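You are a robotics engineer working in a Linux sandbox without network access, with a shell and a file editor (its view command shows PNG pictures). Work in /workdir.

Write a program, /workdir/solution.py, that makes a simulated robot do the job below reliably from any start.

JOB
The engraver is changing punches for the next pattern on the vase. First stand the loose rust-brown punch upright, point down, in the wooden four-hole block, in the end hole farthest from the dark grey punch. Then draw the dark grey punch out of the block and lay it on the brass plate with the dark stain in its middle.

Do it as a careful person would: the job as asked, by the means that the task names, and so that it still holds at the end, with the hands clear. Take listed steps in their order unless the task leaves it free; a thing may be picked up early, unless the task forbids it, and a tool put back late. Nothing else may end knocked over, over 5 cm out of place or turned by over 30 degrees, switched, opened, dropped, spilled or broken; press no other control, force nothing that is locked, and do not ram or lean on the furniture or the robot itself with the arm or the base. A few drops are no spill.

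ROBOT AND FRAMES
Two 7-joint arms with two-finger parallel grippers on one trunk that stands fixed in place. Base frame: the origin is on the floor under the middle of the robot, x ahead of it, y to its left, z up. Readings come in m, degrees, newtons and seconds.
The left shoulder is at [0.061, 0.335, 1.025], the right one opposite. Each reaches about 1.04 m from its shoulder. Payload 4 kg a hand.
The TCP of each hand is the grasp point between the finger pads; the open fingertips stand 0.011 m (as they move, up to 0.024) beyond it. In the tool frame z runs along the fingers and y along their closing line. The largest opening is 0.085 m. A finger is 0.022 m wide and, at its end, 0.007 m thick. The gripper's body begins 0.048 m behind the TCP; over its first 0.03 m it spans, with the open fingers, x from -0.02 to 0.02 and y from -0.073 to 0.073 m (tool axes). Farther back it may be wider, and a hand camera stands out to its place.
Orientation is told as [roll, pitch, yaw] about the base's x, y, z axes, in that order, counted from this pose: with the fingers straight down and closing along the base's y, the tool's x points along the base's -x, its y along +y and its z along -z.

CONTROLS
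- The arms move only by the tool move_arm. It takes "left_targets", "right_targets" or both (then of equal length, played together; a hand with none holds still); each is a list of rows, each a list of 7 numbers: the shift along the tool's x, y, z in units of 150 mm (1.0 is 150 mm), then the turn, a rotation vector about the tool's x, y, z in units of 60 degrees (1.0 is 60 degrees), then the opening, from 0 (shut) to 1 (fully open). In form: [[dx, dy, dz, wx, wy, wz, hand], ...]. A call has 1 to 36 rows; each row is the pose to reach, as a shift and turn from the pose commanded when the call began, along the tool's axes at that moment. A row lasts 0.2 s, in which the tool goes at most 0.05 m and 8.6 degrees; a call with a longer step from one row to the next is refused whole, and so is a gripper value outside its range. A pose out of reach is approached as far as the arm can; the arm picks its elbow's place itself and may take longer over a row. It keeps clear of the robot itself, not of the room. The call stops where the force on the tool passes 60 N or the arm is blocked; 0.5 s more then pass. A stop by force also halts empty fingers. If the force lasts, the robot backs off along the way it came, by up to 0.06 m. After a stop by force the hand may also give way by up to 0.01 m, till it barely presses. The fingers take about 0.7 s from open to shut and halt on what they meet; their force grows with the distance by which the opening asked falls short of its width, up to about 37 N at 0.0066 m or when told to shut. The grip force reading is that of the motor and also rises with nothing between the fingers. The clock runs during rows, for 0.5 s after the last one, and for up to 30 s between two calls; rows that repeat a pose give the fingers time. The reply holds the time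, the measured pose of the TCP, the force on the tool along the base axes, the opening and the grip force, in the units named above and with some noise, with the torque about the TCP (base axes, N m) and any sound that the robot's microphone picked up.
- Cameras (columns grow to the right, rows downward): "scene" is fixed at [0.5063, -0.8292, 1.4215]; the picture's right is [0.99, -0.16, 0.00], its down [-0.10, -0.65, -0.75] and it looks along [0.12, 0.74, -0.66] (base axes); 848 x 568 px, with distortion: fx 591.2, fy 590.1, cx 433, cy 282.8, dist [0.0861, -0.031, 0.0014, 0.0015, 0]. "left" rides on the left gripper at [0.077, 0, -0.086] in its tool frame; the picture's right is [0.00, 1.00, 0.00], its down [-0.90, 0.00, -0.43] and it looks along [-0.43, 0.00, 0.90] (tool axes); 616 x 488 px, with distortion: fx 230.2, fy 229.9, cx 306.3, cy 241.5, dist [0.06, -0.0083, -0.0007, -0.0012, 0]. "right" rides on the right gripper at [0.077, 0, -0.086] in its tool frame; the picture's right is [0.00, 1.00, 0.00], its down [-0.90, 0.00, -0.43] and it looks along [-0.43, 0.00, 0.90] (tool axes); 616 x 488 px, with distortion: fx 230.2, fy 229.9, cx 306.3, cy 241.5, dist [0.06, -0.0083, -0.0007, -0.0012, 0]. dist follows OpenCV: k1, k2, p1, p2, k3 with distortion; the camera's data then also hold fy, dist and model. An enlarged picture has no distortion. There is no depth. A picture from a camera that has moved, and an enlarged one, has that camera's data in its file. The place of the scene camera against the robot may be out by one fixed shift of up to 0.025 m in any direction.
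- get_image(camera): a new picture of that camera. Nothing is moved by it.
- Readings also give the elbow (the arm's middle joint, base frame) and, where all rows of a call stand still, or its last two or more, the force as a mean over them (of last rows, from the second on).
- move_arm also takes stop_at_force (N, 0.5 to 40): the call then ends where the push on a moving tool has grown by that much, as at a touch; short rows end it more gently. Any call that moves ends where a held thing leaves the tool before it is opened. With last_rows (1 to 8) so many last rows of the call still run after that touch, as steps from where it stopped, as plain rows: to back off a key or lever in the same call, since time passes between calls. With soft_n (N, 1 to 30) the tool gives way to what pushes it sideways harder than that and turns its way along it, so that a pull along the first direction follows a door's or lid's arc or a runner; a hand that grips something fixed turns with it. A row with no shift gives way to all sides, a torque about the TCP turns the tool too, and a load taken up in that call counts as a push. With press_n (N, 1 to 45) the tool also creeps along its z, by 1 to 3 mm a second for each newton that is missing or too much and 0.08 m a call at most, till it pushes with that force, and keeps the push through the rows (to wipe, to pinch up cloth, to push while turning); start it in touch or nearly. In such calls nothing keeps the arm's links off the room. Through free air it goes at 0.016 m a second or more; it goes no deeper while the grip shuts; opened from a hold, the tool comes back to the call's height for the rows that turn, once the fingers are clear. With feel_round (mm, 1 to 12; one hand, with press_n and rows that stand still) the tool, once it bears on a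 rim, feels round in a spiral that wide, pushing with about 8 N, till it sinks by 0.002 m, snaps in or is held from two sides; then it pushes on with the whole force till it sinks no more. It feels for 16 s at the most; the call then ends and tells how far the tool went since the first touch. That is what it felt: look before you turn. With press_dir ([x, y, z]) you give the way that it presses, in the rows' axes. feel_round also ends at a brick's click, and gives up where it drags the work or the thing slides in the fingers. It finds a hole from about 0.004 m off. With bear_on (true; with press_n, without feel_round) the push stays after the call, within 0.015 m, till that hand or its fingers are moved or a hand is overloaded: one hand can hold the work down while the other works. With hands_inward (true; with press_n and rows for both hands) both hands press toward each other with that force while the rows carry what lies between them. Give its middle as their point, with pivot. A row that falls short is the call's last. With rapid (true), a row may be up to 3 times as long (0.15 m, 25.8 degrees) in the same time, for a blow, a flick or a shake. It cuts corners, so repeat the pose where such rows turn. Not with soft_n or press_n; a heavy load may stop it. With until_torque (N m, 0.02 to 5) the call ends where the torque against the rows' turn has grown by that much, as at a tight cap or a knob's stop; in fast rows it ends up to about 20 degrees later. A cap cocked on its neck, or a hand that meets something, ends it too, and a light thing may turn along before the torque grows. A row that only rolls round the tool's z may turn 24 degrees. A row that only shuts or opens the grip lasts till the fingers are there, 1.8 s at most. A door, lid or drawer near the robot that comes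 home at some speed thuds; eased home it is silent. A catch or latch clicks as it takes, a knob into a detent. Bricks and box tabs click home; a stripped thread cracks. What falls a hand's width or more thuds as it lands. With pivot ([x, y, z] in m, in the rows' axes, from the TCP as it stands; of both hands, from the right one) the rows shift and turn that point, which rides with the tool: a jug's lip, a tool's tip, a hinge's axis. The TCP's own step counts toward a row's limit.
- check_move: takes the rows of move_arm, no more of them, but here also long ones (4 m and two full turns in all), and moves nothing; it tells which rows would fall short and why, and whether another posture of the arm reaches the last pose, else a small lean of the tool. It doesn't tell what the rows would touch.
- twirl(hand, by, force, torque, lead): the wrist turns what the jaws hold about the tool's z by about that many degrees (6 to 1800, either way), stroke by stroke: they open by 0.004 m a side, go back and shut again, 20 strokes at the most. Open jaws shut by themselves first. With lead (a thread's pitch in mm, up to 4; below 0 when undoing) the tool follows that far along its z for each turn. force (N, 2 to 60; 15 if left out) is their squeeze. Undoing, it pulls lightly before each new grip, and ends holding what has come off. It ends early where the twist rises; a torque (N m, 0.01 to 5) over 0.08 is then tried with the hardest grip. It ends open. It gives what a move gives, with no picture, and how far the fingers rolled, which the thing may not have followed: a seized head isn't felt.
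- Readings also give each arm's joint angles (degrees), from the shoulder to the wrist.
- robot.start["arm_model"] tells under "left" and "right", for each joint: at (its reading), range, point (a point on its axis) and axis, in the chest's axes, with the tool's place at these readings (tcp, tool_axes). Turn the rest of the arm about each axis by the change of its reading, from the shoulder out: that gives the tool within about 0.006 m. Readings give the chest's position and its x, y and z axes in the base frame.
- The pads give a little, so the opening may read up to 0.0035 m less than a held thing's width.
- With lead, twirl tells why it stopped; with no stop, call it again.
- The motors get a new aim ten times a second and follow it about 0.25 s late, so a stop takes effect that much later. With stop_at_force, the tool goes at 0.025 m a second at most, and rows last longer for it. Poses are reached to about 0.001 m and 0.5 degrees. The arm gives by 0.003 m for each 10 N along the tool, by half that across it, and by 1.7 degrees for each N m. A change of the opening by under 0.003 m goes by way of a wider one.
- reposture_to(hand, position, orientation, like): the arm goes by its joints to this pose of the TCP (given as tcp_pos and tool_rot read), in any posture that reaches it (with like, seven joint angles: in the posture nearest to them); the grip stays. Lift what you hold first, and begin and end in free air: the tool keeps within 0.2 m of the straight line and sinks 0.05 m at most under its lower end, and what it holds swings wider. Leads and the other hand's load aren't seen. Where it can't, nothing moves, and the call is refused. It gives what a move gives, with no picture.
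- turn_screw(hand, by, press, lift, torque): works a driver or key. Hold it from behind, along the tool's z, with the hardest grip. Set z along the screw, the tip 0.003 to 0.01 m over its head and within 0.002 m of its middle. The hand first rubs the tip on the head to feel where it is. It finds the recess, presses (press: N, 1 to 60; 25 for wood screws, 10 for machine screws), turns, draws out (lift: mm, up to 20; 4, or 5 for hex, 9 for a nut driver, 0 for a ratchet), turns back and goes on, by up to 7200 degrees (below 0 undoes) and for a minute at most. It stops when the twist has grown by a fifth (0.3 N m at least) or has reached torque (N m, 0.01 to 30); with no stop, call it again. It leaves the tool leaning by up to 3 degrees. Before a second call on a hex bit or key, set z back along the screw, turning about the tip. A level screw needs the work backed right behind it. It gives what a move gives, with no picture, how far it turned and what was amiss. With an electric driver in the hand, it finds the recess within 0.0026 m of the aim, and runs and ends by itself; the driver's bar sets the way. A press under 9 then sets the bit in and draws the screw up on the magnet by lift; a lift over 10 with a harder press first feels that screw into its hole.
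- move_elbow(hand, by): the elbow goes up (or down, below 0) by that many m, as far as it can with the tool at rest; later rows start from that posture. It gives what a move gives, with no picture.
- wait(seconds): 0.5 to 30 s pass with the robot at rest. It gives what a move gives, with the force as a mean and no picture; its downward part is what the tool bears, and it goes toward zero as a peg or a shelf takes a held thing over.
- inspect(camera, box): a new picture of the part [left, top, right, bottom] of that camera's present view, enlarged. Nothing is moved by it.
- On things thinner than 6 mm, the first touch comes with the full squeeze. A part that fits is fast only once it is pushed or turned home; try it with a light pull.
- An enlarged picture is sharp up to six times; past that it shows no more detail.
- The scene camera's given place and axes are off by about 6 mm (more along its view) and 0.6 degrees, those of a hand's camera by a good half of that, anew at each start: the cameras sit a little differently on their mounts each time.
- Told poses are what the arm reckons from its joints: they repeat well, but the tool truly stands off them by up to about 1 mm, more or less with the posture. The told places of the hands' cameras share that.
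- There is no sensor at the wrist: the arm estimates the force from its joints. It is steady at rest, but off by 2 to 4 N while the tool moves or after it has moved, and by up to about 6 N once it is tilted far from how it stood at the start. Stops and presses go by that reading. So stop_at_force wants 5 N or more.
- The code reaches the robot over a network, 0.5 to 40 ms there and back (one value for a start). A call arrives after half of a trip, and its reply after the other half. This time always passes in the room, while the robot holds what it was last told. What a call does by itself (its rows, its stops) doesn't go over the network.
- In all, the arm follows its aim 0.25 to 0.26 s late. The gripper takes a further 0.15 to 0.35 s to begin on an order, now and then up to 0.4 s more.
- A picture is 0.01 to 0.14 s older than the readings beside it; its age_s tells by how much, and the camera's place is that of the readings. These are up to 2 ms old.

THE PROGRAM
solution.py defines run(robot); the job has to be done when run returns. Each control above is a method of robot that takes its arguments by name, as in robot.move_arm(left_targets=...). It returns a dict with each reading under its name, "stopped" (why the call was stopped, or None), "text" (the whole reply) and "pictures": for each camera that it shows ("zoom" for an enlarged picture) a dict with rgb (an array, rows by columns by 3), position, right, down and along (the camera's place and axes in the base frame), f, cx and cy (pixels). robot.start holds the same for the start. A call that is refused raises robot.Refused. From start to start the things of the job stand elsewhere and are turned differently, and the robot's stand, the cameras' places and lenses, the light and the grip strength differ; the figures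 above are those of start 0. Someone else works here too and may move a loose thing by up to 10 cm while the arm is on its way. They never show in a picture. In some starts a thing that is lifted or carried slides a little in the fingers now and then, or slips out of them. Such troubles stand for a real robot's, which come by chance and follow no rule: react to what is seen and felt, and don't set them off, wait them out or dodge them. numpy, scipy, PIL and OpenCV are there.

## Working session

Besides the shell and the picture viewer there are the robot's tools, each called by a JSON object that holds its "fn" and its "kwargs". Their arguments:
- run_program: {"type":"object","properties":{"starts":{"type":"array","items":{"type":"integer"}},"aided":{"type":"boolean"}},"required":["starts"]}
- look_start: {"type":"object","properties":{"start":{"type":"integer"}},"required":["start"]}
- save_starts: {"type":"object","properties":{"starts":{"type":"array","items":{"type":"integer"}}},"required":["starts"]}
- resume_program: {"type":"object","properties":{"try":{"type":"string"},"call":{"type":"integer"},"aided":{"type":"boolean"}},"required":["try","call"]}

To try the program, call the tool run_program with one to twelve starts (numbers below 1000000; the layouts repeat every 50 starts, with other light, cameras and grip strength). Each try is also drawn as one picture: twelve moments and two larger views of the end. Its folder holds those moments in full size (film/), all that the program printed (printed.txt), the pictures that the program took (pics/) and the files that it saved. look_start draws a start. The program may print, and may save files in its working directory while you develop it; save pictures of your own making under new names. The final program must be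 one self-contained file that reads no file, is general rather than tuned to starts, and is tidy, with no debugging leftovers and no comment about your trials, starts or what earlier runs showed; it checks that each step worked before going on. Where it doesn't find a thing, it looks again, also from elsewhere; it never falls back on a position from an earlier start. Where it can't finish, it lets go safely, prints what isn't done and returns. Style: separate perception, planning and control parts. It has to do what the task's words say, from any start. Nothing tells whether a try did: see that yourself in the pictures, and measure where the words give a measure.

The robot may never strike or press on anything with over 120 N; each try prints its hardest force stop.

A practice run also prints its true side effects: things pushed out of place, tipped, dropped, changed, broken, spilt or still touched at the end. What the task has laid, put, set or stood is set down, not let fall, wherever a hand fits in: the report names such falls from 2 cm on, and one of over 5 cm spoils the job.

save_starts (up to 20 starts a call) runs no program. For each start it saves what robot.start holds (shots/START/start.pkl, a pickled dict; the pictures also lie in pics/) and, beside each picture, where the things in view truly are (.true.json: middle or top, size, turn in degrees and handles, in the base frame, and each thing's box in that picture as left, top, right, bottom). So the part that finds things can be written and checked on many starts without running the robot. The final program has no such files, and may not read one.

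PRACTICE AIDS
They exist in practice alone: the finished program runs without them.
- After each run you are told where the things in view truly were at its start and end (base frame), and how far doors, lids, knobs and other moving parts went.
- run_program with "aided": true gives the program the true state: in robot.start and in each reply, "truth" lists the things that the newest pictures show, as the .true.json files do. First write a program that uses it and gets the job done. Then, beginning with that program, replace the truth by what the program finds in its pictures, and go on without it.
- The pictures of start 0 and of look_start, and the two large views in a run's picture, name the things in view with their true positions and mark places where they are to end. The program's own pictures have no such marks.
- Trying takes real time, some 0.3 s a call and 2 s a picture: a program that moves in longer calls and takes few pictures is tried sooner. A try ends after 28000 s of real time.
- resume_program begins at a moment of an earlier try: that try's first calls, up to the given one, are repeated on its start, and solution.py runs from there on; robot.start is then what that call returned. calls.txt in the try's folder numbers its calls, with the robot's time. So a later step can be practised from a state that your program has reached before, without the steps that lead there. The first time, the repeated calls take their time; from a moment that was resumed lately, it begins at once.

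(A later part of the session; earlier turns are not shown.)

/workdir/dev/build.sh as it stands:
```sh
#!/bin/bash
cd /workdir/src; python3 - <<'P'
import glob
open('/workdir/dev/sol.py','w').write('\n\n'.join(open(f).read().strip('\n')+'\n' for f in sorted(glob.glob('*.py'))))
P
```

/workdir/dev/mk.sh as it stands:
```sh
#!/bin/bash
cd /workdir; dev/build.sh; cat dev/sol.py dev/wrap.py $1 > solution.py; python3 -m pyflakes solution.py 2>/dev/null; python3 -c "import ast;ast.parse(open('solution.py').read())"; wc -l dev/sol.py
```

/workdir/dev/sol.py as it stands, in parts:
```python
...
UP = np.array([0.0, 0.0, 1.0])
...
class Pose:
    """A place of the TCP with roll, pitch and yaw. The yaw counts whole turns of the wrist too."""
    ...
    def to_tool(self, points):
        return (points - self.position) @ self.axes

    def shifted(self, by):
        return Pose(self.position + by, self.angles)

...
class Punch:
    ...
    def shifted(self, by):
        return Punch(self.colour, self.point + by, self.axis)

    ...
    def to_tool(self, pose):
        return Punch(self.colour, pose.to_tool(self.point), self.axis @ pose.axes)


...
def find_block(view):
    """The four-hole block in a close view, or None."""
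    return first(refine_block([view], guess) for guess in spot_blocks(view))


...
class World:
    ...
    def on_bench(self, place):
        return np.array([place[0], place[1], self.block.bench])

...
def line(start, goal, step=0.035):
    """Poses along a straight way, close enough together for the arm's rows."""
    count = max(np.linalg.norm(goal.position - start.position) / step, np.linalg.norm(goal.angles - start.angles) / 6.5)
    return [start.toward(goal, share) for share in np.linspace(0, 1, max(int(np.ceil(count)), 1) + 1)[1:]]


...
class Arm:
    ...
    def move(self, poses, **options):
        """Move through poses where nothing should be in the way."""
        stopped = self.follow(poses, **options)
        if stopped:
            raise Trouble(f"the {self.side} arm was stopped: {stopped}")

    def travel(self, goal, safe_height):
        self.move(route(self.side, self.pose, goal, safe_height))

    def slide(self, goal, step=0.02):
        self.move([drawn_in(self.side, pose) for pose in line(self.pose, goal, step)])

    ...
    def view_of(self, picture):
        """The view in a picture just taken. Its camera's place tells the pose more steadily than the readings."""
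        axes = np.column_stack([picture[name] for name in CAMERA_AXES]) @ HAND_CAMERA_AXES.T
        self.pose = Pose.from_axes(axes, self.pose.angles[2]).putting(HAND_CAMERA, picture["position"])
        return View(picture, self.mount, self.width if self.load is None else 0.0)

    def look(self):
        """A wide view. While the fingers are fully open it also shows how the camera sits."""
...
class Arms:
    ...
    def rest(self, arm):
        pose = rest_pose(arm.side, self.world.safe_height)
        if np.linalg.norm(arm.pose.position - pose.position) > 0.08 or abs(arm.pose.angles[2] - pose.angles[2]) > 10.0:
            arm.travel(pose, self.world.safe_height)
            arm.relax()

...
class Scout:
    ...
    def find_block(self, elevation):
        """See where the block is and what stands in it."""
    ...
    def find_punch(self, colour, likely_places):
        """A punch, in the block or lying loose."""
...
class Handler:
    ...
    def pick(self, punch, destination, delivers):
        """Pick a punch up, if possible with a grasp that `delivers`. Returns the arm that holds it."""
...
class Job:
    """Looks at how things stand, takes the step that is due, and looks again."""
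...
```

```bash
cd /workdir && for s in 1251 1560 1664; do echo == $s; n=$(grep -n "slipped" runs/015_start$s/trace.txt | head -1 | cut -d: -f1); n=${n:-$(wc -l < runs/015_start$s/trace.txt)}; sed -n "$((n-14)),$((n+1))p" runs/015_start$s/trace.txt | cut -c1-420; done
```

```text
== 1251
111 177.1 travel<close_in_on_standing<pick<pk<bring right 16 [0.6312, 0.0771, 0.9013] [-2.8, -55.6, -9.9] F [-1.4, 1.2, 1.2] w 0.0364 q [44, 54, -21, 79, 87, 65, 60] e [0.31, -0.1, 1.27]  
112 get_image look<close_in_on_standing<pick<pk<bring {'camera': 'right'}
     refine_block block [0.6979, 0.0002, 0.7706] -89.8
113 180.9 ease<close_in_on_standing<pick<pk<bring right 16 [0.6615, 0.0688, 0.8269] [-2.8, -55.5, -9.9] F [-1.2, 2.9, -0.1] w 0.0364 q [42, 62, -19, 77, 93, 62, 55] e [0.34, -0.08, 1.22]  
114 inspect zoom<close_in_on_standing<pick<pk<bring {'camera': 'right', 'box': [201, 197, 413, 365]}
     track_standing_punch grey mid [0.6996, 0.0617, 0.7883] pt [0.6978, 0.0612, 0.7308] ax [-0.032, -0.008, -0.999] lean 1.9
115 182.9 ease<close_in_on_standing<pick<pk<bring right 6 [0.6817, 0.0649, 0.8103] [-2.8, -55.5, -9.9] F [-1.1, 1.6, 0.4] w 0.0364 q [41, 65, -18, 74, 94, 60, 56] e [0.35, -0.08, 1.21]  
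116 184.6 set_opening<pick<pk<bring right 3 [0.6817, 0.0648, 0.8102] [-2.8, -55.5, -9.4] F [-0.8, 0.2, -0.4] w 0.0095 q [41, 65, -18, 74, 94, 59, 55] e [0.35, -0.08, 1.21]  
117 186.7 slide<pick<pk<bring right 8 [0.6821, 0.0641, 0.871] [-2.7, -55.5, -9.4] F [0.0, 2.0, -2.5] w 0.0095 q [40, 59, -21, 75, 91, 61, 62] e [0.34, -0.1, 1.24]  
118 inspect zoom<check_load<pick<pk<bring {'camera': 'right', 'box': [144, 110, 466, 365]}
     find_held_punch grey mid [0.6983, 0.0614, 0.8504] pt [0.6937, 0.0626, 0.7931] ax [-0.08, 0.021, -0.997] lean 4.8
PRINT PLATE belief off [-0.026, 0.051, 0.0]
119 check can_follow<reaches<hover<lay_on_plate every row is in reach
120 193.4 travel<hover<lay_on_plate<bring right 31 [0.6885, -0.2299, 0.8304] [-0.4, 29.5, -103.7] F [-0.8, -1.3, -0.9] w 0.0 q [-27, 64, -50, 70, 18, 52, 67] e [0.39, -0.5, 1.22] stopped in row 31 (right hand): the held thing left the tool; the commanded pose is now the measured one ['heard: thud']
PRINT Trouble: the punch slipped out of the right hand.
121 194.2 slide<recover left 1 [0.4812, 0.4793, 1.0002] [0.1, 0.2, 69.9] F [-0.8, -1.2, -0.8] w 0.0853 q [-41, 25, -32, 88, 13, 72, 118] e [0.18, 0.45, 1.41]  
== 1560
122 186.8 ease<close_in_on_standing<pick<pk<bring right 6 [0.7847, 0.0642, 0.8104] [-2.4, -56.3, -10.1] F [-2.0, -1.3, 2.9] w 0.0356 q [36, 73, -19, 54, 91, 55, 72] e [0.39, -0.1, 1.15]  
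123 188.5 set_opening<pick<pk<bring right 3 [0.784, 0.064, 0.8103] [-2.4, -56.3, -10.1] F [-1.2, -1.5, 3.0] w 0.0096 q [36, 72, -19, 54, 91, 55, 71] e [0.38, -0.1, 1.15]  
124 190.7 slide<pick<pk<bring right 8 [0.7845, 0.064, 0.8706] [-2.3, -56.3, -10.2] F [-1.2, -0.9, 1.6] w 0.0096 q [36, 67, -20, 54, 87, 57, 77] e [0.38, -0.11, 1.19]  
125 inspect zoom<check_load<pick<pk<bring {'camera': 'right', 'box': [160, 116, 457, 351]}
     find_held_punch grey mid [0.8012, 0.0608, 0.8486] pt [0.7971, 0.0605, 0.7912] ax [-0.072, -0.006, -0.997] lean 4.1
PRINT PLATE belief off [0.064, 0.035, 0.0]
126 check can_follow<reaches<hover<lay_on_plate every row is in reach
127 198.6 travel<hover<lay_on_plate<bring right 36 [0.8235, -0.3036, 0.8079] [-0.1, 29.9, -149.9] F [-1.1, -1.5, 1.3] w 0.0092 q [-21, 66, -42, 60, 32, 38, 19] e [0.42, -0.48, 1.2]  
128 199.3 travel<hover<lay_on_plate<bring right 1 [0.8228, -0.3017, 0.7831] [0.1, 29.8, -150.2] F [-1.2, -1.1, 1.5] w 0.0092 q [-21, 68, -40, 61, 32, 35, 18] e [0.42, -0.47, 1.19]  
129 inspect zoom<check_load<lay_on_plate<bring {'camera': 'right', 'box': [160, 116, 457, 352]}
     find_held_punch grey mid [0.8391, -0.2911, 0.7638] pt [0.8888, -0.2623, 0.7638] ax [0.866, 0.501, 0.001] lean 90.1
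130 get_image look<lay_on_plate<bring {'camera': 'right'}
     refine_plate None
131 203.9 travel<over<wide_views right 28 [0.7276, -0.2766, 0.9722] [0.3, 2.9, -88.5] F [-0.3, 1.0, -0.3] w 0.0 q [-5, 62, -45, 26, 36, 98, 78] e [0.43, -0.37, 1.23] stopped in row 20 (right hand): the held thing left the tool; the commanded pose is now the measured one ['heard: thud']
PRINT Trouble: the punch slipped out of the right hand.
132 204.7 slide<recover left 1 [0.4796, 0.4791, 0.9954] [-0.2, 0.2, 70.3] F [-1.0, 0.7, -0.7] w 0.0853 q [-38, 23, -26, 89, 10, 70, 120] e [0.19, 0.44, 1.41]  
== 1664
21 44.5 slide<close_in_on_lying<pick left 3 [0.6717, 0.2282, 0.7816] [0.0, 30.2, 89.2] F [1.1, 0.5, 0.4] w 0.0235 q [-23, 67, -42, 66, 10, 56, 88] e [0.41, 0.49, 1.19]  
22 inspect zoom<corrected<close_in_on_lying<pick {'camera': 'left', 'box': [150, 147, 451, 385]}
     track_lying_punch brown mid [0.6715, 0.2076, 0.7251] pt [0.6707, 0.1501, 0.7252] ax [-0.013, -1.0, 0.002] lean 90.1
23 46.2 ease<close_in_on_lying<pick left 5 [0.6707, 0.2275, 0.7609] [0.3, 29.8, 89.8] F [1.9, 0.7, 0.9] w 0.0235 q [-23, 69, -42, 66, 11, 54, 88] e [0.42, 0.49, 1.18]  
24 inspect zoom<corrected<close_in_on_lying<pick {'camera': 'left', 'box': [125, 131, 471, 406]}
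     track_lying_punch brown mid [0.6714, 0.2074, 0.7253] pt [0.6706, 0.1499, 0.7253] ax [-0.013, -1.0, 0.001] lean 90.0
25 47.0 slide<close_in_on_lying<pick left 1 [0.6715, 0.2283, 0.7595] [-0.4, 30.0, 89.0] F [1.3, 0.6, -0.3] w 0.0235 q [-23, 69, -42, 66, 11, 54, 89] e [0.42, 0.49, 1.18]  
26 49.7 touch_down<close_in_on_lying<pick left 15 [0.6713, 0.2279, 0.7463] [-0.3, 29.9, 89.1] F [2.4, 0.2, 1.4] w 0.0241 q [-23, 70, -42, 66, 11, 53, 89] e [0.42, 0.49, 1.17] stopped in row 11 (left hand): the force on the tool changed by as much as was asked; the commanded pose now l 
27 51.5 set_opening<pick left 3 [0.6712, 0.2279, 0.7466] [-0.3, 29.9, 89.1] F [2.2, 0.6, 1.0] w 0.0092 q [-23, 70, -42, 66, 11, 53, 89] e [0.42, 0.49, 1.17]  
28 53.6 slide<pick left 8 [0.6715, 0.2288, 0.8062] [-0.3, 29.9, 89.1] F [0.9, 0.8, -2.1] w 0.0092 q [-23, 65, -43, 66, 10, 58, 87] e [0.41, 0.49, 1.21]  
29 inspect zoom<check_load<pick<_run_code {'camera': 'left', 'box': [145, 108, 454, 352]}
     find_held_punch brown mid [0.6718, 0.2095, 0.7835] pt [0.6708, 0.152, 0.7835] ax [-0.017, -1.0, 0.0] lean 90.0
30 check can_follow<reaches<_run_code<_run_module_as_main every row is in reach
31 check can_follow<reaches<hover every row is in reach
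32 57.0 travel<hover left 27 [0.676, 0.2024, 0.971] [0.4, 30.0, 129.2] F [0.9, -1.2, 0.9] w 0.0 q [-19, 39, -35, 80, 0, 44, 46] e [0.3, 0.42, 1.36] stopped in row 14 (left hand): the held thing left the tool; the commanded pose is now the measured one ['heard: thud']
```

View /workdir/runs/015_start1664/film.png

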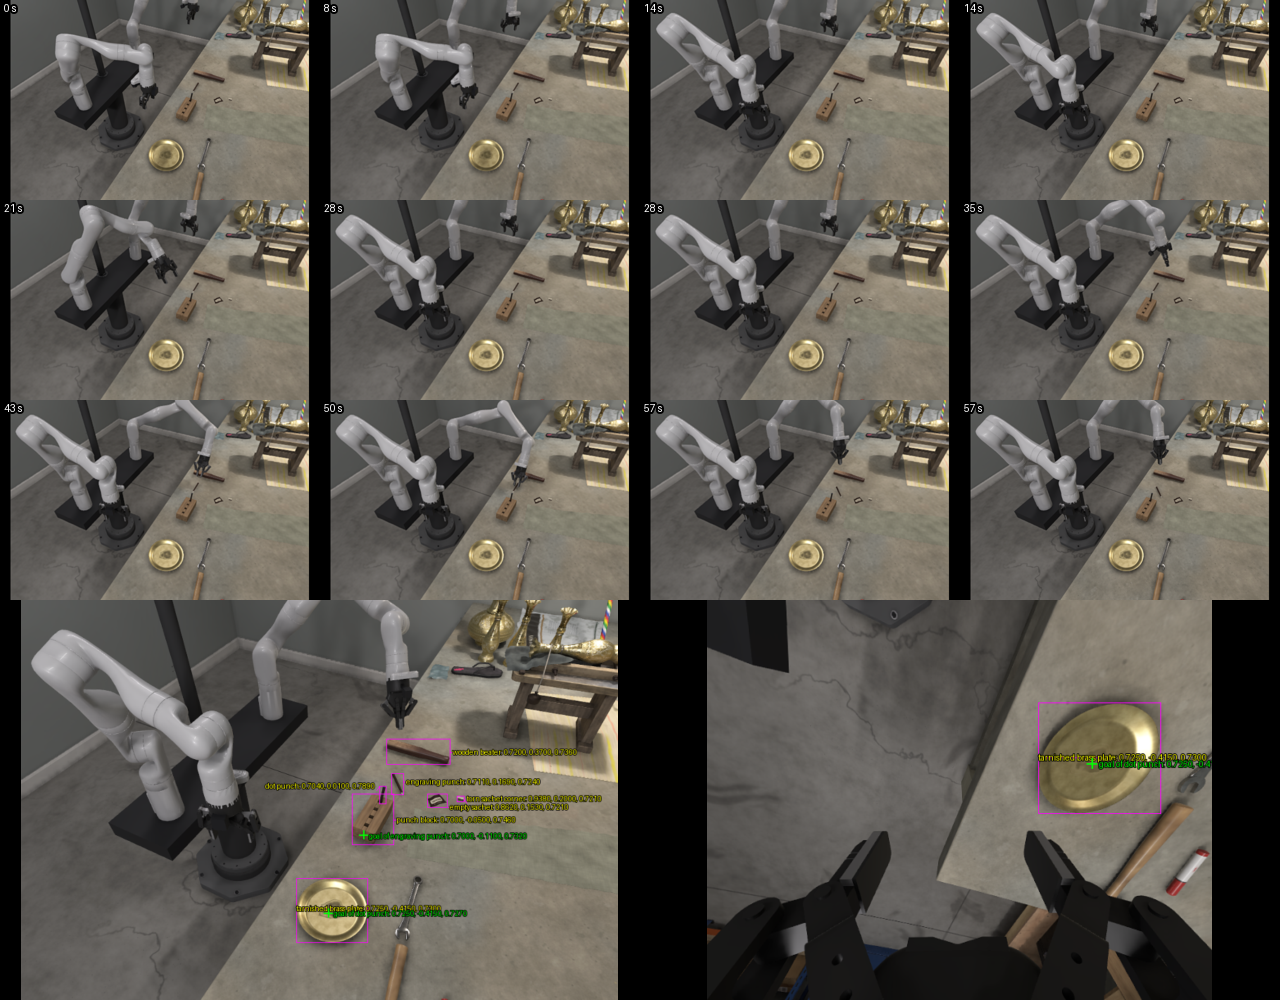

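```bash
cd /workdir && dev/mk.sh
```

```text
1538 dev/sol.py
```

{"fn": "run_program", "kwargs": {"starts": [1251,1560,1664]}}

```text
start 1251: the program ran to its end; ended at 158 s after 94 calls; force stops 0; side effects: none; picture: runs/016_start1251/film.png
truly, at the start (base frame, m): engraving punch middle [0.671, 0.257, 0.724], turned -91.0 degrees; punch block hole top [0.7, -0.06, 0.732], turned -90.0 degrees; dot punch middle [0.704, 0.06, 0.789], turned -90.0 degrees; tarnished brass plate middle [0.724, -0.265, 0.73], turned 88.0 degrees; punch block middle [0.7, 0.0, 0.746], turned -90.0 degrees; wooden beater middle [0.72, 0.42, 0.736], turned 0.0 degrees; empty sachet middle [0.862, 0.203, 0.721], its own corners [[0.862, 0.241, 0.722], [0.855, 0.16, 0.721], [0.899, 0.211, 0.72], [0.899, 0.211, 0.72]], 100% lying open
truly, at the end (base frame, m): engraving punch middle [0.703, -0.059, 0.789], turned -168.0 degrees; punch block hole top [0.7, -0.06, 0.732], turned -90.0 degrees; dot punch middle [0.724, -0.265, 0.728], turned 165.0 degrees; tarnished brass plate middle [0.724, -0.265, 0.73], turned 88.0 degrees; wooden beater middle [0.72, 0.42, 0.736], turned 0.0 degrees
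Both punches are in place.
calls 94 time 157.8

start 1560: the program ran to its end; ended at 164 s after 98 calls; force stops 0; side effects: none; picture: runs/016_start1560/film.png
truly, at the start (base frame, m): engraving punch middle [0.771, 0.257, 0.724], turned -91.0 degrees; punch block hole top [0.8, -0.06, 0.732], turned -90.0 degrees; dot punch middle [0.804, 0.06, 0.789], turned -90.0 degrees; tarnished brass plate middle [0.779, -0.33, 0.73], turned 153.0 degrees; punch block middle [0.8, 0.0, 0.746], turned -90.0 degrees
truly, at the end (base frame, m): engraving punch middle [0.803, -0.058, 0.789], turned -167.0 degrees; punch block hole top [0.8, -0.06, 0.732], turned -90.0 degrees; dot punch middle [0.779, -0.33, 0.728], turned 151.0 degrees; tarnished brass plate middle [0.779, -0.33, 0.73], turned 153.0 degrees; wooden beater middle [0.82, 0.42, 0.736], turned 0.0 degrees
Both punches are in place.
calls 98 time 163.6

start 1664: the program ran to its end; ended at 159 s after 91 calls; force stops 0; side effects: none; picture: runs/016_start1664/film.png
truly, at the start (base frame, m): engraving punch middle [0.671, 0.207, 0.724], turned -91.0 degrees; punch block hole top [0.7, -0.11, 0.732], turned -90.0 degrees; dot punch middle [0.704, 0.01, 0.789], turned -90.0 degrees; tarnished brass plate middle [0.725, -0.415, 0.73], turned 179.0 degrees; punch block middle [0.7, -0.05, 0.746], turned -90.0 degrees; spanner middle [0.92, -0.3, 0.725], turned -85.0 degrees
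truly, at the end (base frame, m): engraving punch middle [0.703, -0.111, 0.789], turned -169.0 degrees; punch block hole top [0.7, -0.11, 0.732], turned -90.0 degrees; dot punch middle [0.725, -0.415, 0.728], turned 150.0 degrees; tarnished brass plate middle [0.725, -0.415, 0.73], turned 179.0 degrees; wooden beater middle [0.72, 0.37, 0.736], turned 0.0 degrees
Both punches are in place.
calls 91 time 159.3
```

```bash
cd /workdir && cat > dev/sc_creep.py <<'E'
def _scenario(robot):
    rng = np.random.default_rng(3)
    job = Job(robot); sc, h, w = job.scout, job.handler, job.world
    for arm in job.arms: job.arms.rest(arm)
    sc.find_block(50.0)
    old = sc.find_punch('brown', [])
    arm = h.pick(old, old.middle, lambda s, held: True)
    def where(tag):
        arm.look(); t = robot.truth['engraving punch']
        print(tag, round(robot.t), 'mid in tool mm', np.round(1000 * arm.pose.to_tool(np.array(t['centre'])), 1).tolist(), 'w', arm.width)
    where('lifted')
    try:
        for k in range(10):
            pose = Pose(w.on_bench(old.middle) + [rng.uniform(-.03, .03), rng.uniform(-.03, .03), 0.15], np.array([0, rng.choice([30, 0, -50]), rng.uniform(40, 150)]))
            if pose.angles[1] < -10: pose.angles[2] = rng.uniform(10, 60)
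            arm.travel(pose, w.safe_height); where(str(k))
    except Trouble as e: print(e)
E
dev/mk.sh dev/sc_creep.py
```

```text
1538 dev/sol.py
```

{"fn": "run_program", "kwargs": {"starts": [1664,1251,600,702], "aided": true}}

```text
start 1664: the program ran to its end; ended at 97 s after 50 calls; force stops 0; side effects: punch is still touched; picture: runs/017_start1664/film.png
truly, at the start (base frame, m): engraving punch middle [0.671, 0.207, 0.724], turned -91.0 degrees; punch block hole top [0.7, -0.11, 0.732], turned -90.0 degrees; dot punch middle [0.704, 0.01, 0.789], turned -90.0 degrees; tarnished brass plate middle [0.725, -0.415, 0.73], turned 179.0 degrees; punch block middle [0.7, -0.05, 0.746], turned -90.0 degrees; spanner middle [0.92, -0.3, 0.725], turned -85.0 degrees
truly, at the end (base frame, m): engraving punch middle [0.652, 0.21, 0.838], turned -108.0 degrees; punch block hole top [0.7, -0.11, 0.732], turned -90.0 degrees; dot punch middle [0.704, 0.01, 0.789], turned -90.0 degrees; tarnished brass plate middle [0.725, -0.415, 0.73], turned 179.0 degrees; wooden beater middle [0.72, 0.37, 0.736], turned 0.0 degrees; empty sachet middle [0.862, 0.153, 0.721], its own corners [[0.862, 0.191, 0.722], [0.855, 0.11, 0.721], [0.899, 0.161, 0.72], [0.899, 0.161, 0.72]], 100% lying open; punch block middle [0.7, -0.05, 0.746], turned -90.0 degrees; torn sachet corner middle [0.938, 0.2, 0.721], its own corners [[0.923, 0.208, 0.721], [0.932, 0.189, 0.72], [0.95, 0.189, 0.721], [0.947, 0.214, 0.721]], 100% lying open
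lifted 54 mid in tool mm [7.6, 0.7, 30.0] w 0.0092
0 57 mid in tool mm [7.5, 0.3, 29.3] w 0.0092
1 63 mid in tool mm [7.6, -0.6, 28.7] w 0.0092
2 68 mid in tool mm [7.4, 0.9, 28.9] w 0.0092
3 71 mid in tool mm [6.8, 0.7, 29.6] w 0.0092
4 74 mid in tool mm [7.2, 0.3, 29.4] w 0.0092
5 78 mid in tool mm [6.8, 0.6, 29.1] w 0.0092
6 82 mid in tool mm [4.3, 0.3, 30.8] w 0.0092
7 87 mid in tool mm [4.1, -0.0, 30.2] w 0.0092
8 93 mid in tool mm [3.7, 1.3, 31.6] w 0.0092
9 97 mid in tool mm [4.8, 0.0, 32.0] w 0.0092
calls 50 time 97.1

start 1251: the program ran to its end; ended at 82 s after 49 calls; force stops 0; side effects: punch is still touched; picture: runs/017_start1251/film.png
truly, at the start (base frame, m): engraving punch middle [0.671, 0.257, 0.724], turned -91.0 degrees; punch block hole top [0.7, -0.06, 0.732], turned -90.0 degrees; dot punch middle [0.704, 0.06, 0.789], turned -90.0 degrees; tarnished brass plate middle [0.724, -0.265, 0.73], turned 88.0 degrees; punch block middle [0.7, 0.0, 0.746], turned -90.0 degrees; wooden beater middle [0.72, 0.42, 0.736], turned 0.0 degrees; empty sachet middle [0.862, 0.203, 0.721], its own corners [[0.862, 0.241, 0.722], [0.855, 0.16, 0.721], [0.899, 0.211, 0.72], [0.899, 0.211, 0.72]], 100% lying open
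truly, at the end (base frame, m): engraving punch middle [0.652, 0.26, 0.84], turned -107.0 degrees; punch block hole top [0.7, -0.06, 0.732], turned -90.0 degrees; dot punch middle [0.704, 0.06, 0.789], turned -90.0 degrees; tarnished brass plate middle [0.724, -0.265, 0.73], turned 88.0 degrees; wooden beater middle [0.72, 0.42, 0.736], turned 0.0 degrees; empty sachet middle [0.862, 0.203, 0.721], its own corners [[0.862, 0.241, 0.722], [0.855, 0.16, 0.721], [0.899, 0.211, 0.72], [0.899, 0.211, 0.72]], 100% lying open; punch block middle [0.7, 0.0, 0.746], turned -90.0 degrees; torn sachet corner middle [0.938, 0.25, 0.721], its own corners [[0.923, 0.258, 0.721], [0.932, 0.239, 0.72], [0.951, 0.239, 0.721], [0.947, 0.263, 0.721]], 100% lying open
lifted 39 mid in tool mm [7.6, 0.2, 29.9] w 0.0092
0 42 mid in tool mm [8.1, 0.3, 30.0] w 0.0092
1 48 mid in tool mm [7.2, -0.6, 29.7] w 0.0092
2 54 mid in tool mm [6.2, -0.0, 30.5] w 0.0092
3 57 mid in tool mm [6.5, 0.4, 30.3] w 0.0092
4 60 mid in tool mm [5.5, 1.1, 31.3] w 0.0092
5 63 mid in tool mm [4.8, 0.5, 30.6] w 0.0092
6 67 mid in tool mm [6.0, 0.2, 30.9] w 0.0092
7 72 mid in tool mm [5.0, -0.7, 30.2] w 0.0092
8 78 mid in tool mm [5.7, 0.7, 30.2] w 0.0092
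9 82 mid in tool mm [6.0, 0.2, 30.4] w 0.0092
calls 49 time 82.2

start 600: the program ran to its end; ended at 100 s after 51 calls; force stops 0; side effects: punch is still touched; picture: runs/017_start600/film.png
truly, at the start (base frame, m): engraving punch middle [0.671, 0.207, 0.724], turned -91.0 degrees; punch block hole top [0.7, -0.11, 0.732], turned -90.0 degrees; dot punch middle [0.704, 0.01, 0.789], turned -90.0 degrees; tarnished brass plate middle [0.643, -0.369, 0.73], turned -128.0 degrees; punch block middle [0.7, -0.05, 0.746], turned -90.0 degrees
truly, at the end (base frame, m): engraving punch middle [0.651, 0.206, 0.841], turned -105.0 degrees; punch block hole top [0.7, -0.11, 0.732], turned -90.0 degrees; dot punch middle [0.704, 0.01, 0.789], turned -90.0 degrees; tarnished brass plate middle [0.643, -0.369, 0.73], turned -128.0 degrees; wooden beater middle [0.72, 0.37, 0.736], turned 0.0 degrees; empty sachet middle [0.862, 0.153, 0.721], its own corners [[0.862, 0.191, 0.722], [0.855, 0.11, 0.721], [0.899, 0.161, 0.72], [0.899, 0.161, 0.72]], 100% lying open; punch block middle [0.7, -0.05, 0.746], turned -90.0 degrees; torn sachet corner middle [0.938, 0.2, 0.721], its own corners [[0.923, 0.208, 0.721], [0.932, 0.189, 0.72], [0.951, 0.189, 0.721], [0.947, 0.213, 0.721]], 100% lying open
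lifted 55 mid in tool mm [7.7, 0.3, 30.1] w 0.0092
0 58 mid in tool mm [7.7, 0.1, 29.4] w 0.0092
1 65 mid in tool mm [6.8, -1.0, 29.8] w 0.0092
2 70 mid in tool mm [8.1, 0.4, 29.8] w 0.0092
3 74 mid in tool mm [7.7, 0.6, 29.7] w 0.0092
4 77 mid in tool mm [7.5, 0.5, 29.9] w 0.0092
5 80 mid in tool mm [7.6, 0.2, 29.8] w 0.0092
6 84 mid in tool mm [7.7, -0.2, 30.5] w 0.0092
7 90 mid in tool mm [7.1, -0.9, 29.0] w 0.0092
8 95 mid in tool mm [7.0, 0.4, 29.6] w 0.0092
9 100 mid in tool mm [8.0, -0.6, 29.7] w 0.0092
calls 51 time 99.7

start 702: the program ran to its end; ended at 70 s after 44 calls; force stops 0; side effects: punch was dropped, not set down; picture: runs/017_start702/film.png
truly, at the start (base frame, m): engraving punch middle [0.671, 0.257, 0.724], turned -91.0 degrees; punch block hole top [0.7, -0.06, 0.732], turned -90.0 degrees; dot punch middle [0.704, 0.06, 0.789], turned -90.0 degrees; tarnished brass plate middle [0.678, -0.33, 0.73], turned 54.0 degrees; punch block middle [0.7, 0.0, 0.746], turned -90.0 degrees; wooden beater middle [0.72, 0.42, 0.736], turned 0.0 degrees
truly, at the end (base frame, m): engraving punch middle [0.786, 0.121, 0.725], turned -22.0 degrees; punch block hole top [0.7, -0.06, 0.732], turned -90.0 degrees; dot punch middle [0.704, 0.06, 0.789], turned -90.0 degrees; tarnished brass plate middle [0.678, -0.33, 0.73], turned 54.0 degrees; wooden beater middle [0.72, 0.42, 0.736], turned 0.0 degrees; empty sachet middle [0.862, 0.203, 0.721], its own corners [[0.862, 0.241, 0.722], [0.855, 0.16, 0.721], [0.899, 0.211, 0.72], [0.899, 0.211, 0.72]], 100% lying open; punch block middle [0.7, 0.0, 0.746], turned -90.0 degrees; torn sachet corner middle [0.938, 0.25, 0.721], its own corners [[0.923, 0.258, 0.721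], [0.932, 0.239, 0.72], [0.951, 0.239, 0.721], [0.947, 0.263, 0.721]], 100% lying open
lifted 40 mid in tool mm [6.7, 0.0, 29.2] w 0.0093
0 44 mid in tool mm [3.6, 0.4, 30.7] w 0.0093
1 50 mid in tool mm [4.8, 0.3, 30.5] w 0.0093
2 55 mid in tool mm [4.5, -0.4, 31.3] w 0.0093
3 58 mid in tool mm [4.5, -0.0, 31.5] w 0.0093
4 61 mid in tool mm [1.7, -0.1, 31.3] w 0.0093
5 64 mid in tool mm [2.4, -0.1, 32.2] w 0.0093
6 68 mid in tool mm [-0.8, 0.2, 32.7] w 0.0093
the punch slipped out of the left hand
calls 44 time 70.2
```

```bash
cd /workdir && sed -n '/find_held/,$p' runs/017_start702/trace.txt | grep -v get_image | cut -c1-200 | head -30; cat > dev/sc_creep.py <<'E'
def _scenario(robot):
    job = Job(robot); sc, h, w = job.scout, job.handler, job.world
    for arm in job.arms: job.arms.rest(arm)
    sc.find_block(50.0)
    old = sc.find_punch('brown', [])
    arm = h.pick(old, old.middle, lambda s, held: True)
    last = [None]
    def where(tag):
        arm.view_of(robot.get_image(camera=arm.side)['pictures'][arm.side]); t = robot.truth['engraving punch']
        m = 1000 * arm.pose.to_tool(np.array(t['centre']))
        print(tag, round(robot.t), np.round(m[[0, 2]], 1).tolist(), 'g', np.round((-UP @ arm.pose.axes)[[0, 2]], 2).tolist(), {k: v for k, v in t.items() if k in ('tilt', 'yaw')})
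    where('lifted')
    try:
        home = arm.pose.shifted(UP * 0.05)
        arm.slide(home, 0.005)
        for k in range(2):
            robot.wait(seconds=25); where('wait')
        for k in range(3):
            arm.move(line(arm.pose, home.shifted(UP * 0.12), 0.007) + line(home.shifted(UP * 0.12), home, 0.007)); where('slow updown')
        for k in range(3):
            a = home.shifted(UP * 0.12)
            arm.move(3 * (line(home, a, 0.028) + line(a, home, 0.028))); where('fast updown')
        for k in range(3):
            a = Pose(home.position, home.angles + [0, 0, 50])
            arm.move(2 * (line(home, a) + line(a, home))); where('fast yaw')
        for k in range(3):
            a = Pose(home.position, home.angles + [0, -50, 0])
            arm.move(2 * (line(home, a) + line(a, home))); where('fast pitch')
    except Trouble as e: print(e, robot.t)
E
dev/mk.sh dev/sc_creep.py
```

```text
     find_held_punch brown mid [0.6709, 0.2572, 0.7851] pt [0.6698, 0.1997, 0.7856] ax [-0.019, -1.0, 0.01] lean 90.6
PRINT lifted 40 mid in tool mm [6.7, 0.0, 29.2] w 0.0093
30 43.5 travel<_run_code left 13 [0.6451, 0.2398, 0.8687] [-0.2, 29.7, 104.0] F [0.7, -1.5, 0.5] w 0.0093 q [-28, 52, -41, 80, 3, 48, 76] e [0.35, 0.49, 1.29]  
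      TRUE engraving punch [0.65, 0.222, 0.844] -75.0 87
PRINT 0 44 mid in tool mm [3.6, 0.4, 30.7] w 0.0093
32 49.6 travel<_run_code left 27 [0.6466, 0.2522, 0.8694] [-0.9, -49.8, 19.1] F [-1.6, -0.7, 0.8] w 0.0093 q [10, 40, -18, 117, 116, 44, 36] e [0.33, 0.29, 1.35]  
      TRUE engraving punch [0.666, 0.258, 0.846] -161.0 8
PRINT 1 50 mid in tool mm [4.8, 0.3, 30.5] w 0.0093
34 54.7 travel<_run_code left 23 [0.6842, 0.2344, 0.869] [-0.1, -0.1, 96.5] F [-2.2, -1.7, -1.8] w 0.0093 q [-1, 55, -25, 56, 21, 73, 63] e [0.4, 0.34, 1.27]  
      TRUE engraving punch [0.685, 0.23, 0.838] -83.0 57
PRINT 2 55 mid in tool mm [4.5, -0.4, 31.3] w 0.0093
36 57.7 travel<_run_code left 12 [0.6664, 0.2618, 0.8692] [-0.2, 0.0, 121.2] F [-1.7, 0.9, -0.6] w 0.0093 q [-3, 51, -22, 63, 18, 69, 42] e [0.39, 0.35, 1.29]  
      TRUE engraving punch [0.669, 0.258, 0.838] -59.0 57
PRINT 3 58 mid in tool mm [4.5, -0.0, 31.5] w 0.0093
38 60.9 travel<_run_code left 13 [0.698, 0.2434, 0.8703] [-0.3, 30.2, 116.5] F [-0.4, -0.7, 1.5] w 0.0093 q [-24, 53, -36, 76, 1, 44, 65] e [0.36, 0.47, 1.28]  
      TRUE engraving punch [0.706, 0.228, 0.844] -65.0 86
PRINT 4 61 mid in tool mm [1.7, -0.1, 31.3] w 0.0093
40 64.4 travel<_run_code left 15 [0.6579, 0.2266, 0.8701] [0.3, 0.0, 147.1] F [-0.2, -1.1, -0.1] w 0.0093 q [3, 50, -14, 63, 11, 68, 16] e [0.38, 0.32, 1.3]  
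      TRUE engraving punch [0.66, 0.225, 0.838] -32.0 56
PRINT 5 64 mid in tool mm [2.4, -0.1, 32.2] w 0.0093
42 68.4 travel<_run_code left 17 [0.6583, 0.2453, 0.8689] [-0.1, 30.0, 104.6] F [-1.0, -0.9, 0.3] w 0.0093 q [-27, 53, -40, 77, 2, 50, 76] e [0.36, 0.49, 1.28]  
      TRUE engraving punch [0.662, 0.23, 0.841] -75.0 84
PRINT 6 68 mid in tool mm [-0.8, 0.2, 32.7] w 0.0093
44 70.2 travel<_run_code left 24 [0.6592, 0.2476, 0.9717] [-0.3, 25.0, 100.4] F [-0.9, -0.9, -0.2] w 0.0 q [-23, 46, -39, 65, 4, 68, 74] e [0.34, 0.45, 1.32] stopped in row 7 (left hand): the held thi
      TRUE engraving punch [0.786, 0.121, 0.726] -22.0 90
PRINT the punch slipped out of the left hand
1538 dev/sol.py
```

{"fn": "run_program", "kwargs": {"starts": [702,1664,600], "aided": true}}

```text
start 702: the program crashed; ended at 68 s after 31 calls; force stops 0; side effects: punch is still touched; picture: runs/018_start702/film.png
truly, at the start (base frame, m): engraving punch middle [0.671, 0.257, 0.724], turned -91.0 degrees; punch block hole top [0.7, -0.06, 0.732], turned -90.0 degrees; dot punch middle [0.704, 0.06, 0.789], turned -90.0 degrees; tarnished brass plate middle [0.678, -0.33, 0.73], turned 54.0 degrees; punch block middle [0.7, 0.0, 0.746], turned -90.0 degrees; wooden beater middle [0.72, 0.42, 0.736], turned 0.0 degrees
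truly, at the end (base frame, m): engraving punch middle [0.671, 0.258, 0.833], turned -71.0 degrees; punch block hole top [0.7, -0.06, 0.732], turned -90.0 degrees; dot punch middle [0.704, 0.06, 0.789], turned -90.0 degrees; tarnished brass plate middle [0.678, -0.33, 0.73], turned 54.0 degrees; wooden beater middle [0.72, 0.42, 0.736], turned 0.0 degrees; empty sachet middle [0.862, 0.203, 0.721], its own corners [[0.862, 0.241, 0.722], [0.855, 0.16, 0.721], [0.899, 0.211, 0.72], [0.899, 0.211, 0.72]], 100% lying open; torn sachet corner middle [0.938, 0.25, 0.721], its own corners [[0.923, 0.258, 0.721], [0.932, 0.239, 0.72], [0.951, 0.239, 0.721], [0.947, 0.263, 0.721]], 100% lying open; punch block middle [0.7, 0.0, 0.746], turned -90.0 degrees
lifted 40 [6.0, 30.2] g [-0.5, 0.87] {'yaw': -70.0, 'tilt': 88}
calls 31 time 68.3
Traceback (most recent call last):
  File "solution.py", line 1592, in run
    try: (G.get('_scenario') or _run)(spy)
         ~~~~~~~~~~~~~~~~~~~~~~~~~~~~^^^^^
  File "solution.py", line 1612, in _scenario
    robot.wait(seconds=25); where('wait')
    ~~~~~~~~~~^^^^^^^^^^^^
  File "solution.py", line 1562, in call
    s.log.append(dict(n=s.n, who=who, cam=kw.get('camera'), pic=list(rep['pictures'].values())[0]))
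                                                                ~~~~~~~~~~~~~~~~~~~~~~~~~~~~~~^^^
IndexError: list index out of range

start 1664: the program crashed; ended at 82 s after 32 calls; force stops 0; side effects: punch is still touched; picture: runs/018_start1664/film.png
truly, at the start (base frame, m): engraving punch middle [0.671, 0.207, 0.724], turned -91.0 degrees; punch block hole top [0.7, -0.11, 0.732], turned -90.0 degrees; dot punch middle [0.704, 0.01, 0.789], turned -90.0 degrees; tarnished brass plate middle [0.725, -0.415, 0.73], turned 179.0 degrees; punch block middle [0.7, -0.05, 0.746], turned -90.0 degrees; spanner middle [0.92, -0.3, 0.725], turned -85.0 degrees
truly, at the end (base frame, m): engraving punch middle [0.671, 0.209, 0.832], turned -86.0 degrees; punch block hole top [0.7, -0.11, 0.732], turned -90.0 degrees; dot punch middle [0.704, 0.01, 0.789], turned -90.0 degrees; tarnished brass plate middle [0.725, -0.415, 0.73], turned 179.0 degrees; wooden beater middle [0.72, 0.37, 0.736], turned 0.0 degrees; empty sachet middle [0.862, 0.153, 0.721], its own corners [[0.862, 0.191, 0.722], [0.855, 0.11, 0.721], [0.899, 0.161, 0.72], [0.899, 0.161, 0.72]], 100% lying open; torn sachet corner middle [0.938, 0.2, 0.721], its own corners [[0.923, 0.208, 0.721], [0.932, 0.189, 0.72], [0.95, 0.189, 0.721], [0.947, 0.214, 0.721]], 100% lying open; punch block middle [0.7, -0.05, 0.746], turned -90.0 degrees
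lifted 53 [5.9, 30.9] g [-0.5, 0.87] {'yaw': -86.0, 'tilt': 88}
calls 32 time 81.7
Traceback (most recent call last):
  File "solution.py", line 1592, in run
    try: (G.get('_scenario') or _run)(spy)
         ~~~~~~~~~~~~~~~~~~~~~~~~~~~~^^^^^
  File "solution.py", line 1612, in _scenario
    robot.wait(seconds=25); where('wait')
    ~~~~~~~~~~^^^^^^^^^^^^
  File "solution.py", line 1562, in call
    s.log.append(dict(n=s.n, who=who, cam=kw.get('camera'), pic=list(rep['pictures'].values())[0]))
                                                                ~~~~~~~~~~~~~~~~~~~~~~~~~~~~~~^^^
IndexError: list index out of range

start 600: the program crashed; ended at 83 s after 33 calls; force stops 0; side effects: punch is still touched; picture: runs/018_start600/film.png
truly, at the start (base frame, m): engraving punch middle [0.671, 0.207, 0.724], turned -91.0 degrees; punch block hole top [0.7, -0.11, 0.732], turned -90.0 degrees; dot punch middle [0.704, 0.01, 0.789], turned -90.0 degrees; tarnished brass plate middle [0.643, -0.369, 0.73], turned -128.0 degrees; punch block middle [0.7, -0.05, 0.746], turned -90.0 degrees
truly, at the end (base frame, m): engraving punch middle [0.671, 0.208, 0.834], turned -88.0 degrees; punch block hole top [0.7, -0.11, 0.732], turned -90.0 degrees; dot punch middle [0.704, 0.01, 0.789], turned -90.0 degrees; tarnished brass plate middle [0.643, -0.369, 0.73], turned -128.0 degrees; wooden beater middle [0.72, 0.37, 0.736], turned 0.0 degrees; empty sachet middle [0.862, 0.153, 0.721], its own corners [[0.862, 0.191, 0.722], [0.855, 0.11, 0.721], [0.899, 0.161, 0.72], [0.899, 0.161, 0.72]], 100% lying open; torn sachet corner middle [0.938, 0.2, 0.721], its own corners [[0.923, 0.208, 0.721], [0.932, 0.189, 0.72], [0.951,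 0.189, 0.721], [0.947, 0.213, 0.721]], 100% lying open; punch block middle [0.7, -0.05, 0.746], turned -90.0 degrees
lifted 55 [7.1, 29.4] g [-0.5, 0.86] {'yaw': -92.0, 'tilt': 89}
calls 33 time 82.9
Traceback (most recent call last):
  File "solution.py", line 1592, in run
    try: (G.get('_scenario') or _run)(spy)
         ~~~~~~~~~~~~~~~~~~~~~~~~~~~~^^^^^
  File "solution.py", line 1612, in _scenario
    robot.wait(seconds=25); where('wait')
    ~~~~~~~~~~^^^^^^^^^^^^
  File "solution.py", line 1562, in call
    s.log.append(dict(n=s.n, who=who, cam=kw.get('camera'), pic=list(rep['pictures'].values())[0]))
                                                                ~~~~~~~~~~~~~~~~~~~~~~~~~~~~~~^^^
IndexError: list index out of range
```

```bash
cd /workdir && sed -i "s/                s.log.append(dict(n=s.n, who=who/                if rep.get('pictures'): s.log.append(dict(n=s.n, who=who/" dev/wrap.py && dev/mk.sh dev/sc_creep.py
```

```text
1538 dev/sol.py
```

{"fn": "run_program", "kwargs": {"starts": [702,1664,600], "aided": true}}

```text
start 702: the program ran to its end; ended at 150 s after 49 calls; force stops 0; side effects: punch was dropped, not set down; picture: runs/019_start702/film.png
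truly, at the start (base frame, m): engraving punch middle [0.671, 0.257, 0.724], turned -91.0 degrees; punch block hole top [0.7, -0.06, 0.732], turned -90.0 degrees; dot punch middle [0.704, 0.06, 0.789], turned -90.0 degrees; tarnished brass plate middle [0.678, -0.33, 0.73], turned 54.0 degrees; punch block middle [0.7, 0.0, 0.746], turned -90.0 degrees; wooden beater middle [0.72, 0.42, 0.736], turned 0.0 degrees
truly, at the end (base frame, m): engraving punch middle [0.711, 0.262, 0.724], turned -153.0 degrees; punch block hole top [0.7, -0.06, 0.732], turned -90.0 degrees; dot punch middle [0.704, 0.06, 0.789], turned -90.0 degrees; tarnished brass plate middle [0.678, -0.33, 0.73], turned 54.0 degrees; wooden beater middle [0.72, 0.42, 0.736], turned 0.0 degrees; empty sachet middle [0.862, 0.203, 0.721], its own corners [[0.862, 0.241, 0.722], [0.855, 0.16, 0.721], [0.899, 0.211, 0.72], [0.899, 0.211, 0.72]], 100% lying open; punch block middle [0.7, 0.0, 0.746], turned -90.0 degrees; torn sachet corner middle [0.938, 0.25, 0.721], its own corners [[0.923, 0.258, 0.721], [0.932, 0.239, 0.72], [0.951, 0.239, 0.721], [0.947, 0.263, 0.721]], 100% lying open
lifted 40 [6.2, 29.8] g [-0.5, 0.87] {'yaw': -77.0, 'tilt': 89}
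wait 68 [6.2, 29.3] g [-0.5, 0.87] {'yaw': -74.0, 'tilt': 89}
wait 94 [6.2, 29.3] g [-0.5, 0.87] {'yaw': -75.0, 'tilt': 89}
slow updown 102 [6.1, 29.1] g [-0.5, 0.87] {'yaw': -74.0, 'tilt': 89}
slow updown 109 [6.6, 28.8] g [-0.5, 0.87] {'yaw': -72.0, 'tilt': 89}
slow updown 117 [7.1, 29.1] g [-0.5, 0.87] {'yaw': -74.0, 'tilt': 89}
fast updown 124 [4.2, 30.6] g [-0.5, 0.86] {'yaw': -93.0, 'tilt': 88}
fast updown 130 [3.7, 30.8] g [-0.5, 0.87] {'yaw': -86.0, 'tilt': 87}
fast updown 137 [3.4, 31.0] g [-0.5, 0.87] {'yaw': -91.0, 'tilt': 87}
fast yaw 144 [3.7, 30.8] g [-0.5, 0.86] {'yaw': -83.0, 'tilt': 88}
the punch slipped out of the left hand 149.9
calls 49 time 149.9

start 1664: the program ran to its end; ended at 159 s after 50 calls; force stops 0; side effects: punch was dropped, not set down; picture: runs/019_start1664/film.png
truly, at the start (base frame, m): engraving punch middle [0.671, 0.207, 0.724], turned -91.0 degrees; punch block hole top [0.7, -0.11, 0.732], turned -90.0 degrees; dot punch middle [0.704, 0.01, 0.789], turned -90.0 degrees; tarnished brass plate middle [0.725, -0.415, 0.73], turned 179.0 degrees; punch block middle [0.7, -0.05, 0.746], turned -90.0 degrees; spanner middle [0.92, -0.3, 0.725], turned -85.0 degrees
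truly, at the end (base frame, m): engraving punch middle [0.741, 0.214, 0.724], turned -157.0 degrees; punch block hole top [0.7, -0.11, 0.732], turned -90.0 degrees; dot punch middle [0.704, 0.01, 0.789], turned -90.0 degrees; tarnished brass plate middle [0.725, -0.415, 0.73], turned 179.0 degrees; wooden beater middle [0.72, 0.37, 0.736], turned 0.0 degrees; empty sachet middle [0.862, 0.153, 0.721], its own corners [[0.862, 0.191, 0.722], [0.855, 0.11, 0.721], [0.899, 0.161, 0.72], [0.899, 0.161, 0.72]], 100% lying open; punch block middle [0.7, -0.05, 0.746], turned -90.0 degrees; torn sachet corner middle [0.938, 0.2, 0.721], its own corners [[0.923, 0.208, 0.721], [0.932, 0.189, 0.72], [0.95, 0.189, 0.721], [0.947, 0.214, 0.721]], 100% lying open
lifted 53 [6.9, 29.6] g [-0.5, 0.87] {'yaw': -84.0, 'tilt': 89}
wait 82 [7.6, 29.4] g [-0.5, 0.87] {'yaw': -78.0, 'tilt': 89}
wait 107 [7.6, 29.4] g [-0.5, 0.87] {'yaw': -75.0, 'tilt': 89}
slow updown 115 [7.6, 29.4] g [-0.5, 0.87] {'yaw': -71.0, 'tilt': 89}
slow updown 123 [7.5, 29.3] g [-0.5, 0.87] {'yaw': -72.0, 'tilt': 89}
slow updown 130 [4.2, 31.1] g [-0.5, 0.87] {'yaw': -92.0, 'tilt': 87}
fast updown 137 [4.6, 31.0] g [-0.5, 0.87] {'yaw': -82.0, 'tilt': 88}
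fast updown 144 [3.6, 31.8] g [-0.5, 0.87] {'yaw': -84.0, 'tilt': 87}
fast updown 150 [3.0, 31.8] g [-0.5, 0.87] {'yaw': -86.0, 'tilt': 87}
fast yaw 157 [2.3, 32.4] g [-0.5, 0.87] {'yaw': -87.0, 'tilt': 86}
the punch slipped out of the left hand 159.2
calls 50 time 159.2

start 600: the program ran to its end; ended at 193 s after 60 calls; force stops 0; side effects: punch is still touched; picture: runs/019_start600/film.png
truly, at the start (base frame, m): engraving punch middle [0.671, 0.207, 0.724], turned -91.0 degrees; punch block hole top [0.7, -0.11, 0.732], turned -90.0 degrees; dot punch middle [0.704, 0.01, 0.789], turned -90.0 degrees; tarnished brass plate middle [0.643, -0.369, 0.73], turned -128.0 degrees; punch block middle [0.7, -0.05, 0.746], turned -90.0 degrees
truly, at the end (base frame, m): engraving punch middle [0.671, 0.208, 0.834], turned -81.0 degrees; punch block hole top [0.7, -0.11, 0.732], turned -90.0 degrees; dot punch middle [0.704, 0.01, 0.789], turned -90.0 degrees; tarnished brass plate middle [0.643, -0.369, 0.73], turned -128.0 degrees; wooden beater middle [0.72, 0.37, 0.736], turned 0.0 degrees; empty sachet middle [0.862, 0.153, 0.721], its own corners [[0.862, 0.191, 0.722], [0.855, 0.11, 0.721], [0.899, 0.161, 0.72], [0.899, 0.161, 0.72]], 100% lying open; torn sachet corner middle [0.938, 0.2, 0.721], its own corners [[0.923, 0.208, 0.721], [0.932, 0.189, 0.72], [0.951, 0.189, 0.721], [0.947, 0.213, 0.721]], 100% lying open; punch block middle [0.7, -0.05, 0.746], turned -90.0 degrees
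lifted 55 [7.8, 29.9] g [-0.5, 0.87] {'yaw': -78.0, 'tilt': 90}
wait 83 [8.2, 30.1] g [-0.5, 0.87] {'yaw': -79.0, 'tilt': 89}
wait 108 [8.2, 30.2] g [-0.5, 0.87] {'yaw': -80.0, 'tilt': 89}
slow updown 116 [8.1, 29.9] g [-0.5, 0.87] {'yaw': -78.0, 'tilt': 89}
slow updown 124 [8.4, 30.3] g [-0.5, 0.87] {'yaw': -78.0, 'tilt': 89}
slow updown 132 [8.9, 30.3] g [-0.5, 0.87] {'yaw': -79.0, 'tilt': 89}
fast updown 138 [8.1, 29.8] g [-0.5, 0.86] {'yaw': -55.0, 'tilt': 90}
fast updown 145 [7.8, 30.4] g [-0.5, 0.87] {'yaw': -91.0, 'tilt': 89}
fast updown 151 [8.8, 30.6] g [-0.49, 0.87] {'yaw': -86.0, 'tilt': 89}
fast yaw 158 [8.3, 30.6] g [-0.5, 0.87] {'yaw': -65.0, 'tilt': 90}
fast yaw 165 [8.1, 30.2] g [-0.5, 0.87] {'yaw': -65.0, 'tilt': 89}
fast yaw 172 [8.1, 30.3] g [-0.5, 0.86] {'yaw': -117.0, 'tilt': 90}
fast pitch 179 [8.0, 30.8] g [-0.5, 0.87] {'yaw': -81.0, 'tilt': 89}
fast pitch 186 [8.7, 30.0] g [-0.5, 0.87] {'yaw': -80.0, 'tilt': 89}
fast pitch 193 [8.9, 30.2] g [-0.49, 0.87] {'yaw': -81.0, 'tilt': 89}
calls 60 time 193.2
```

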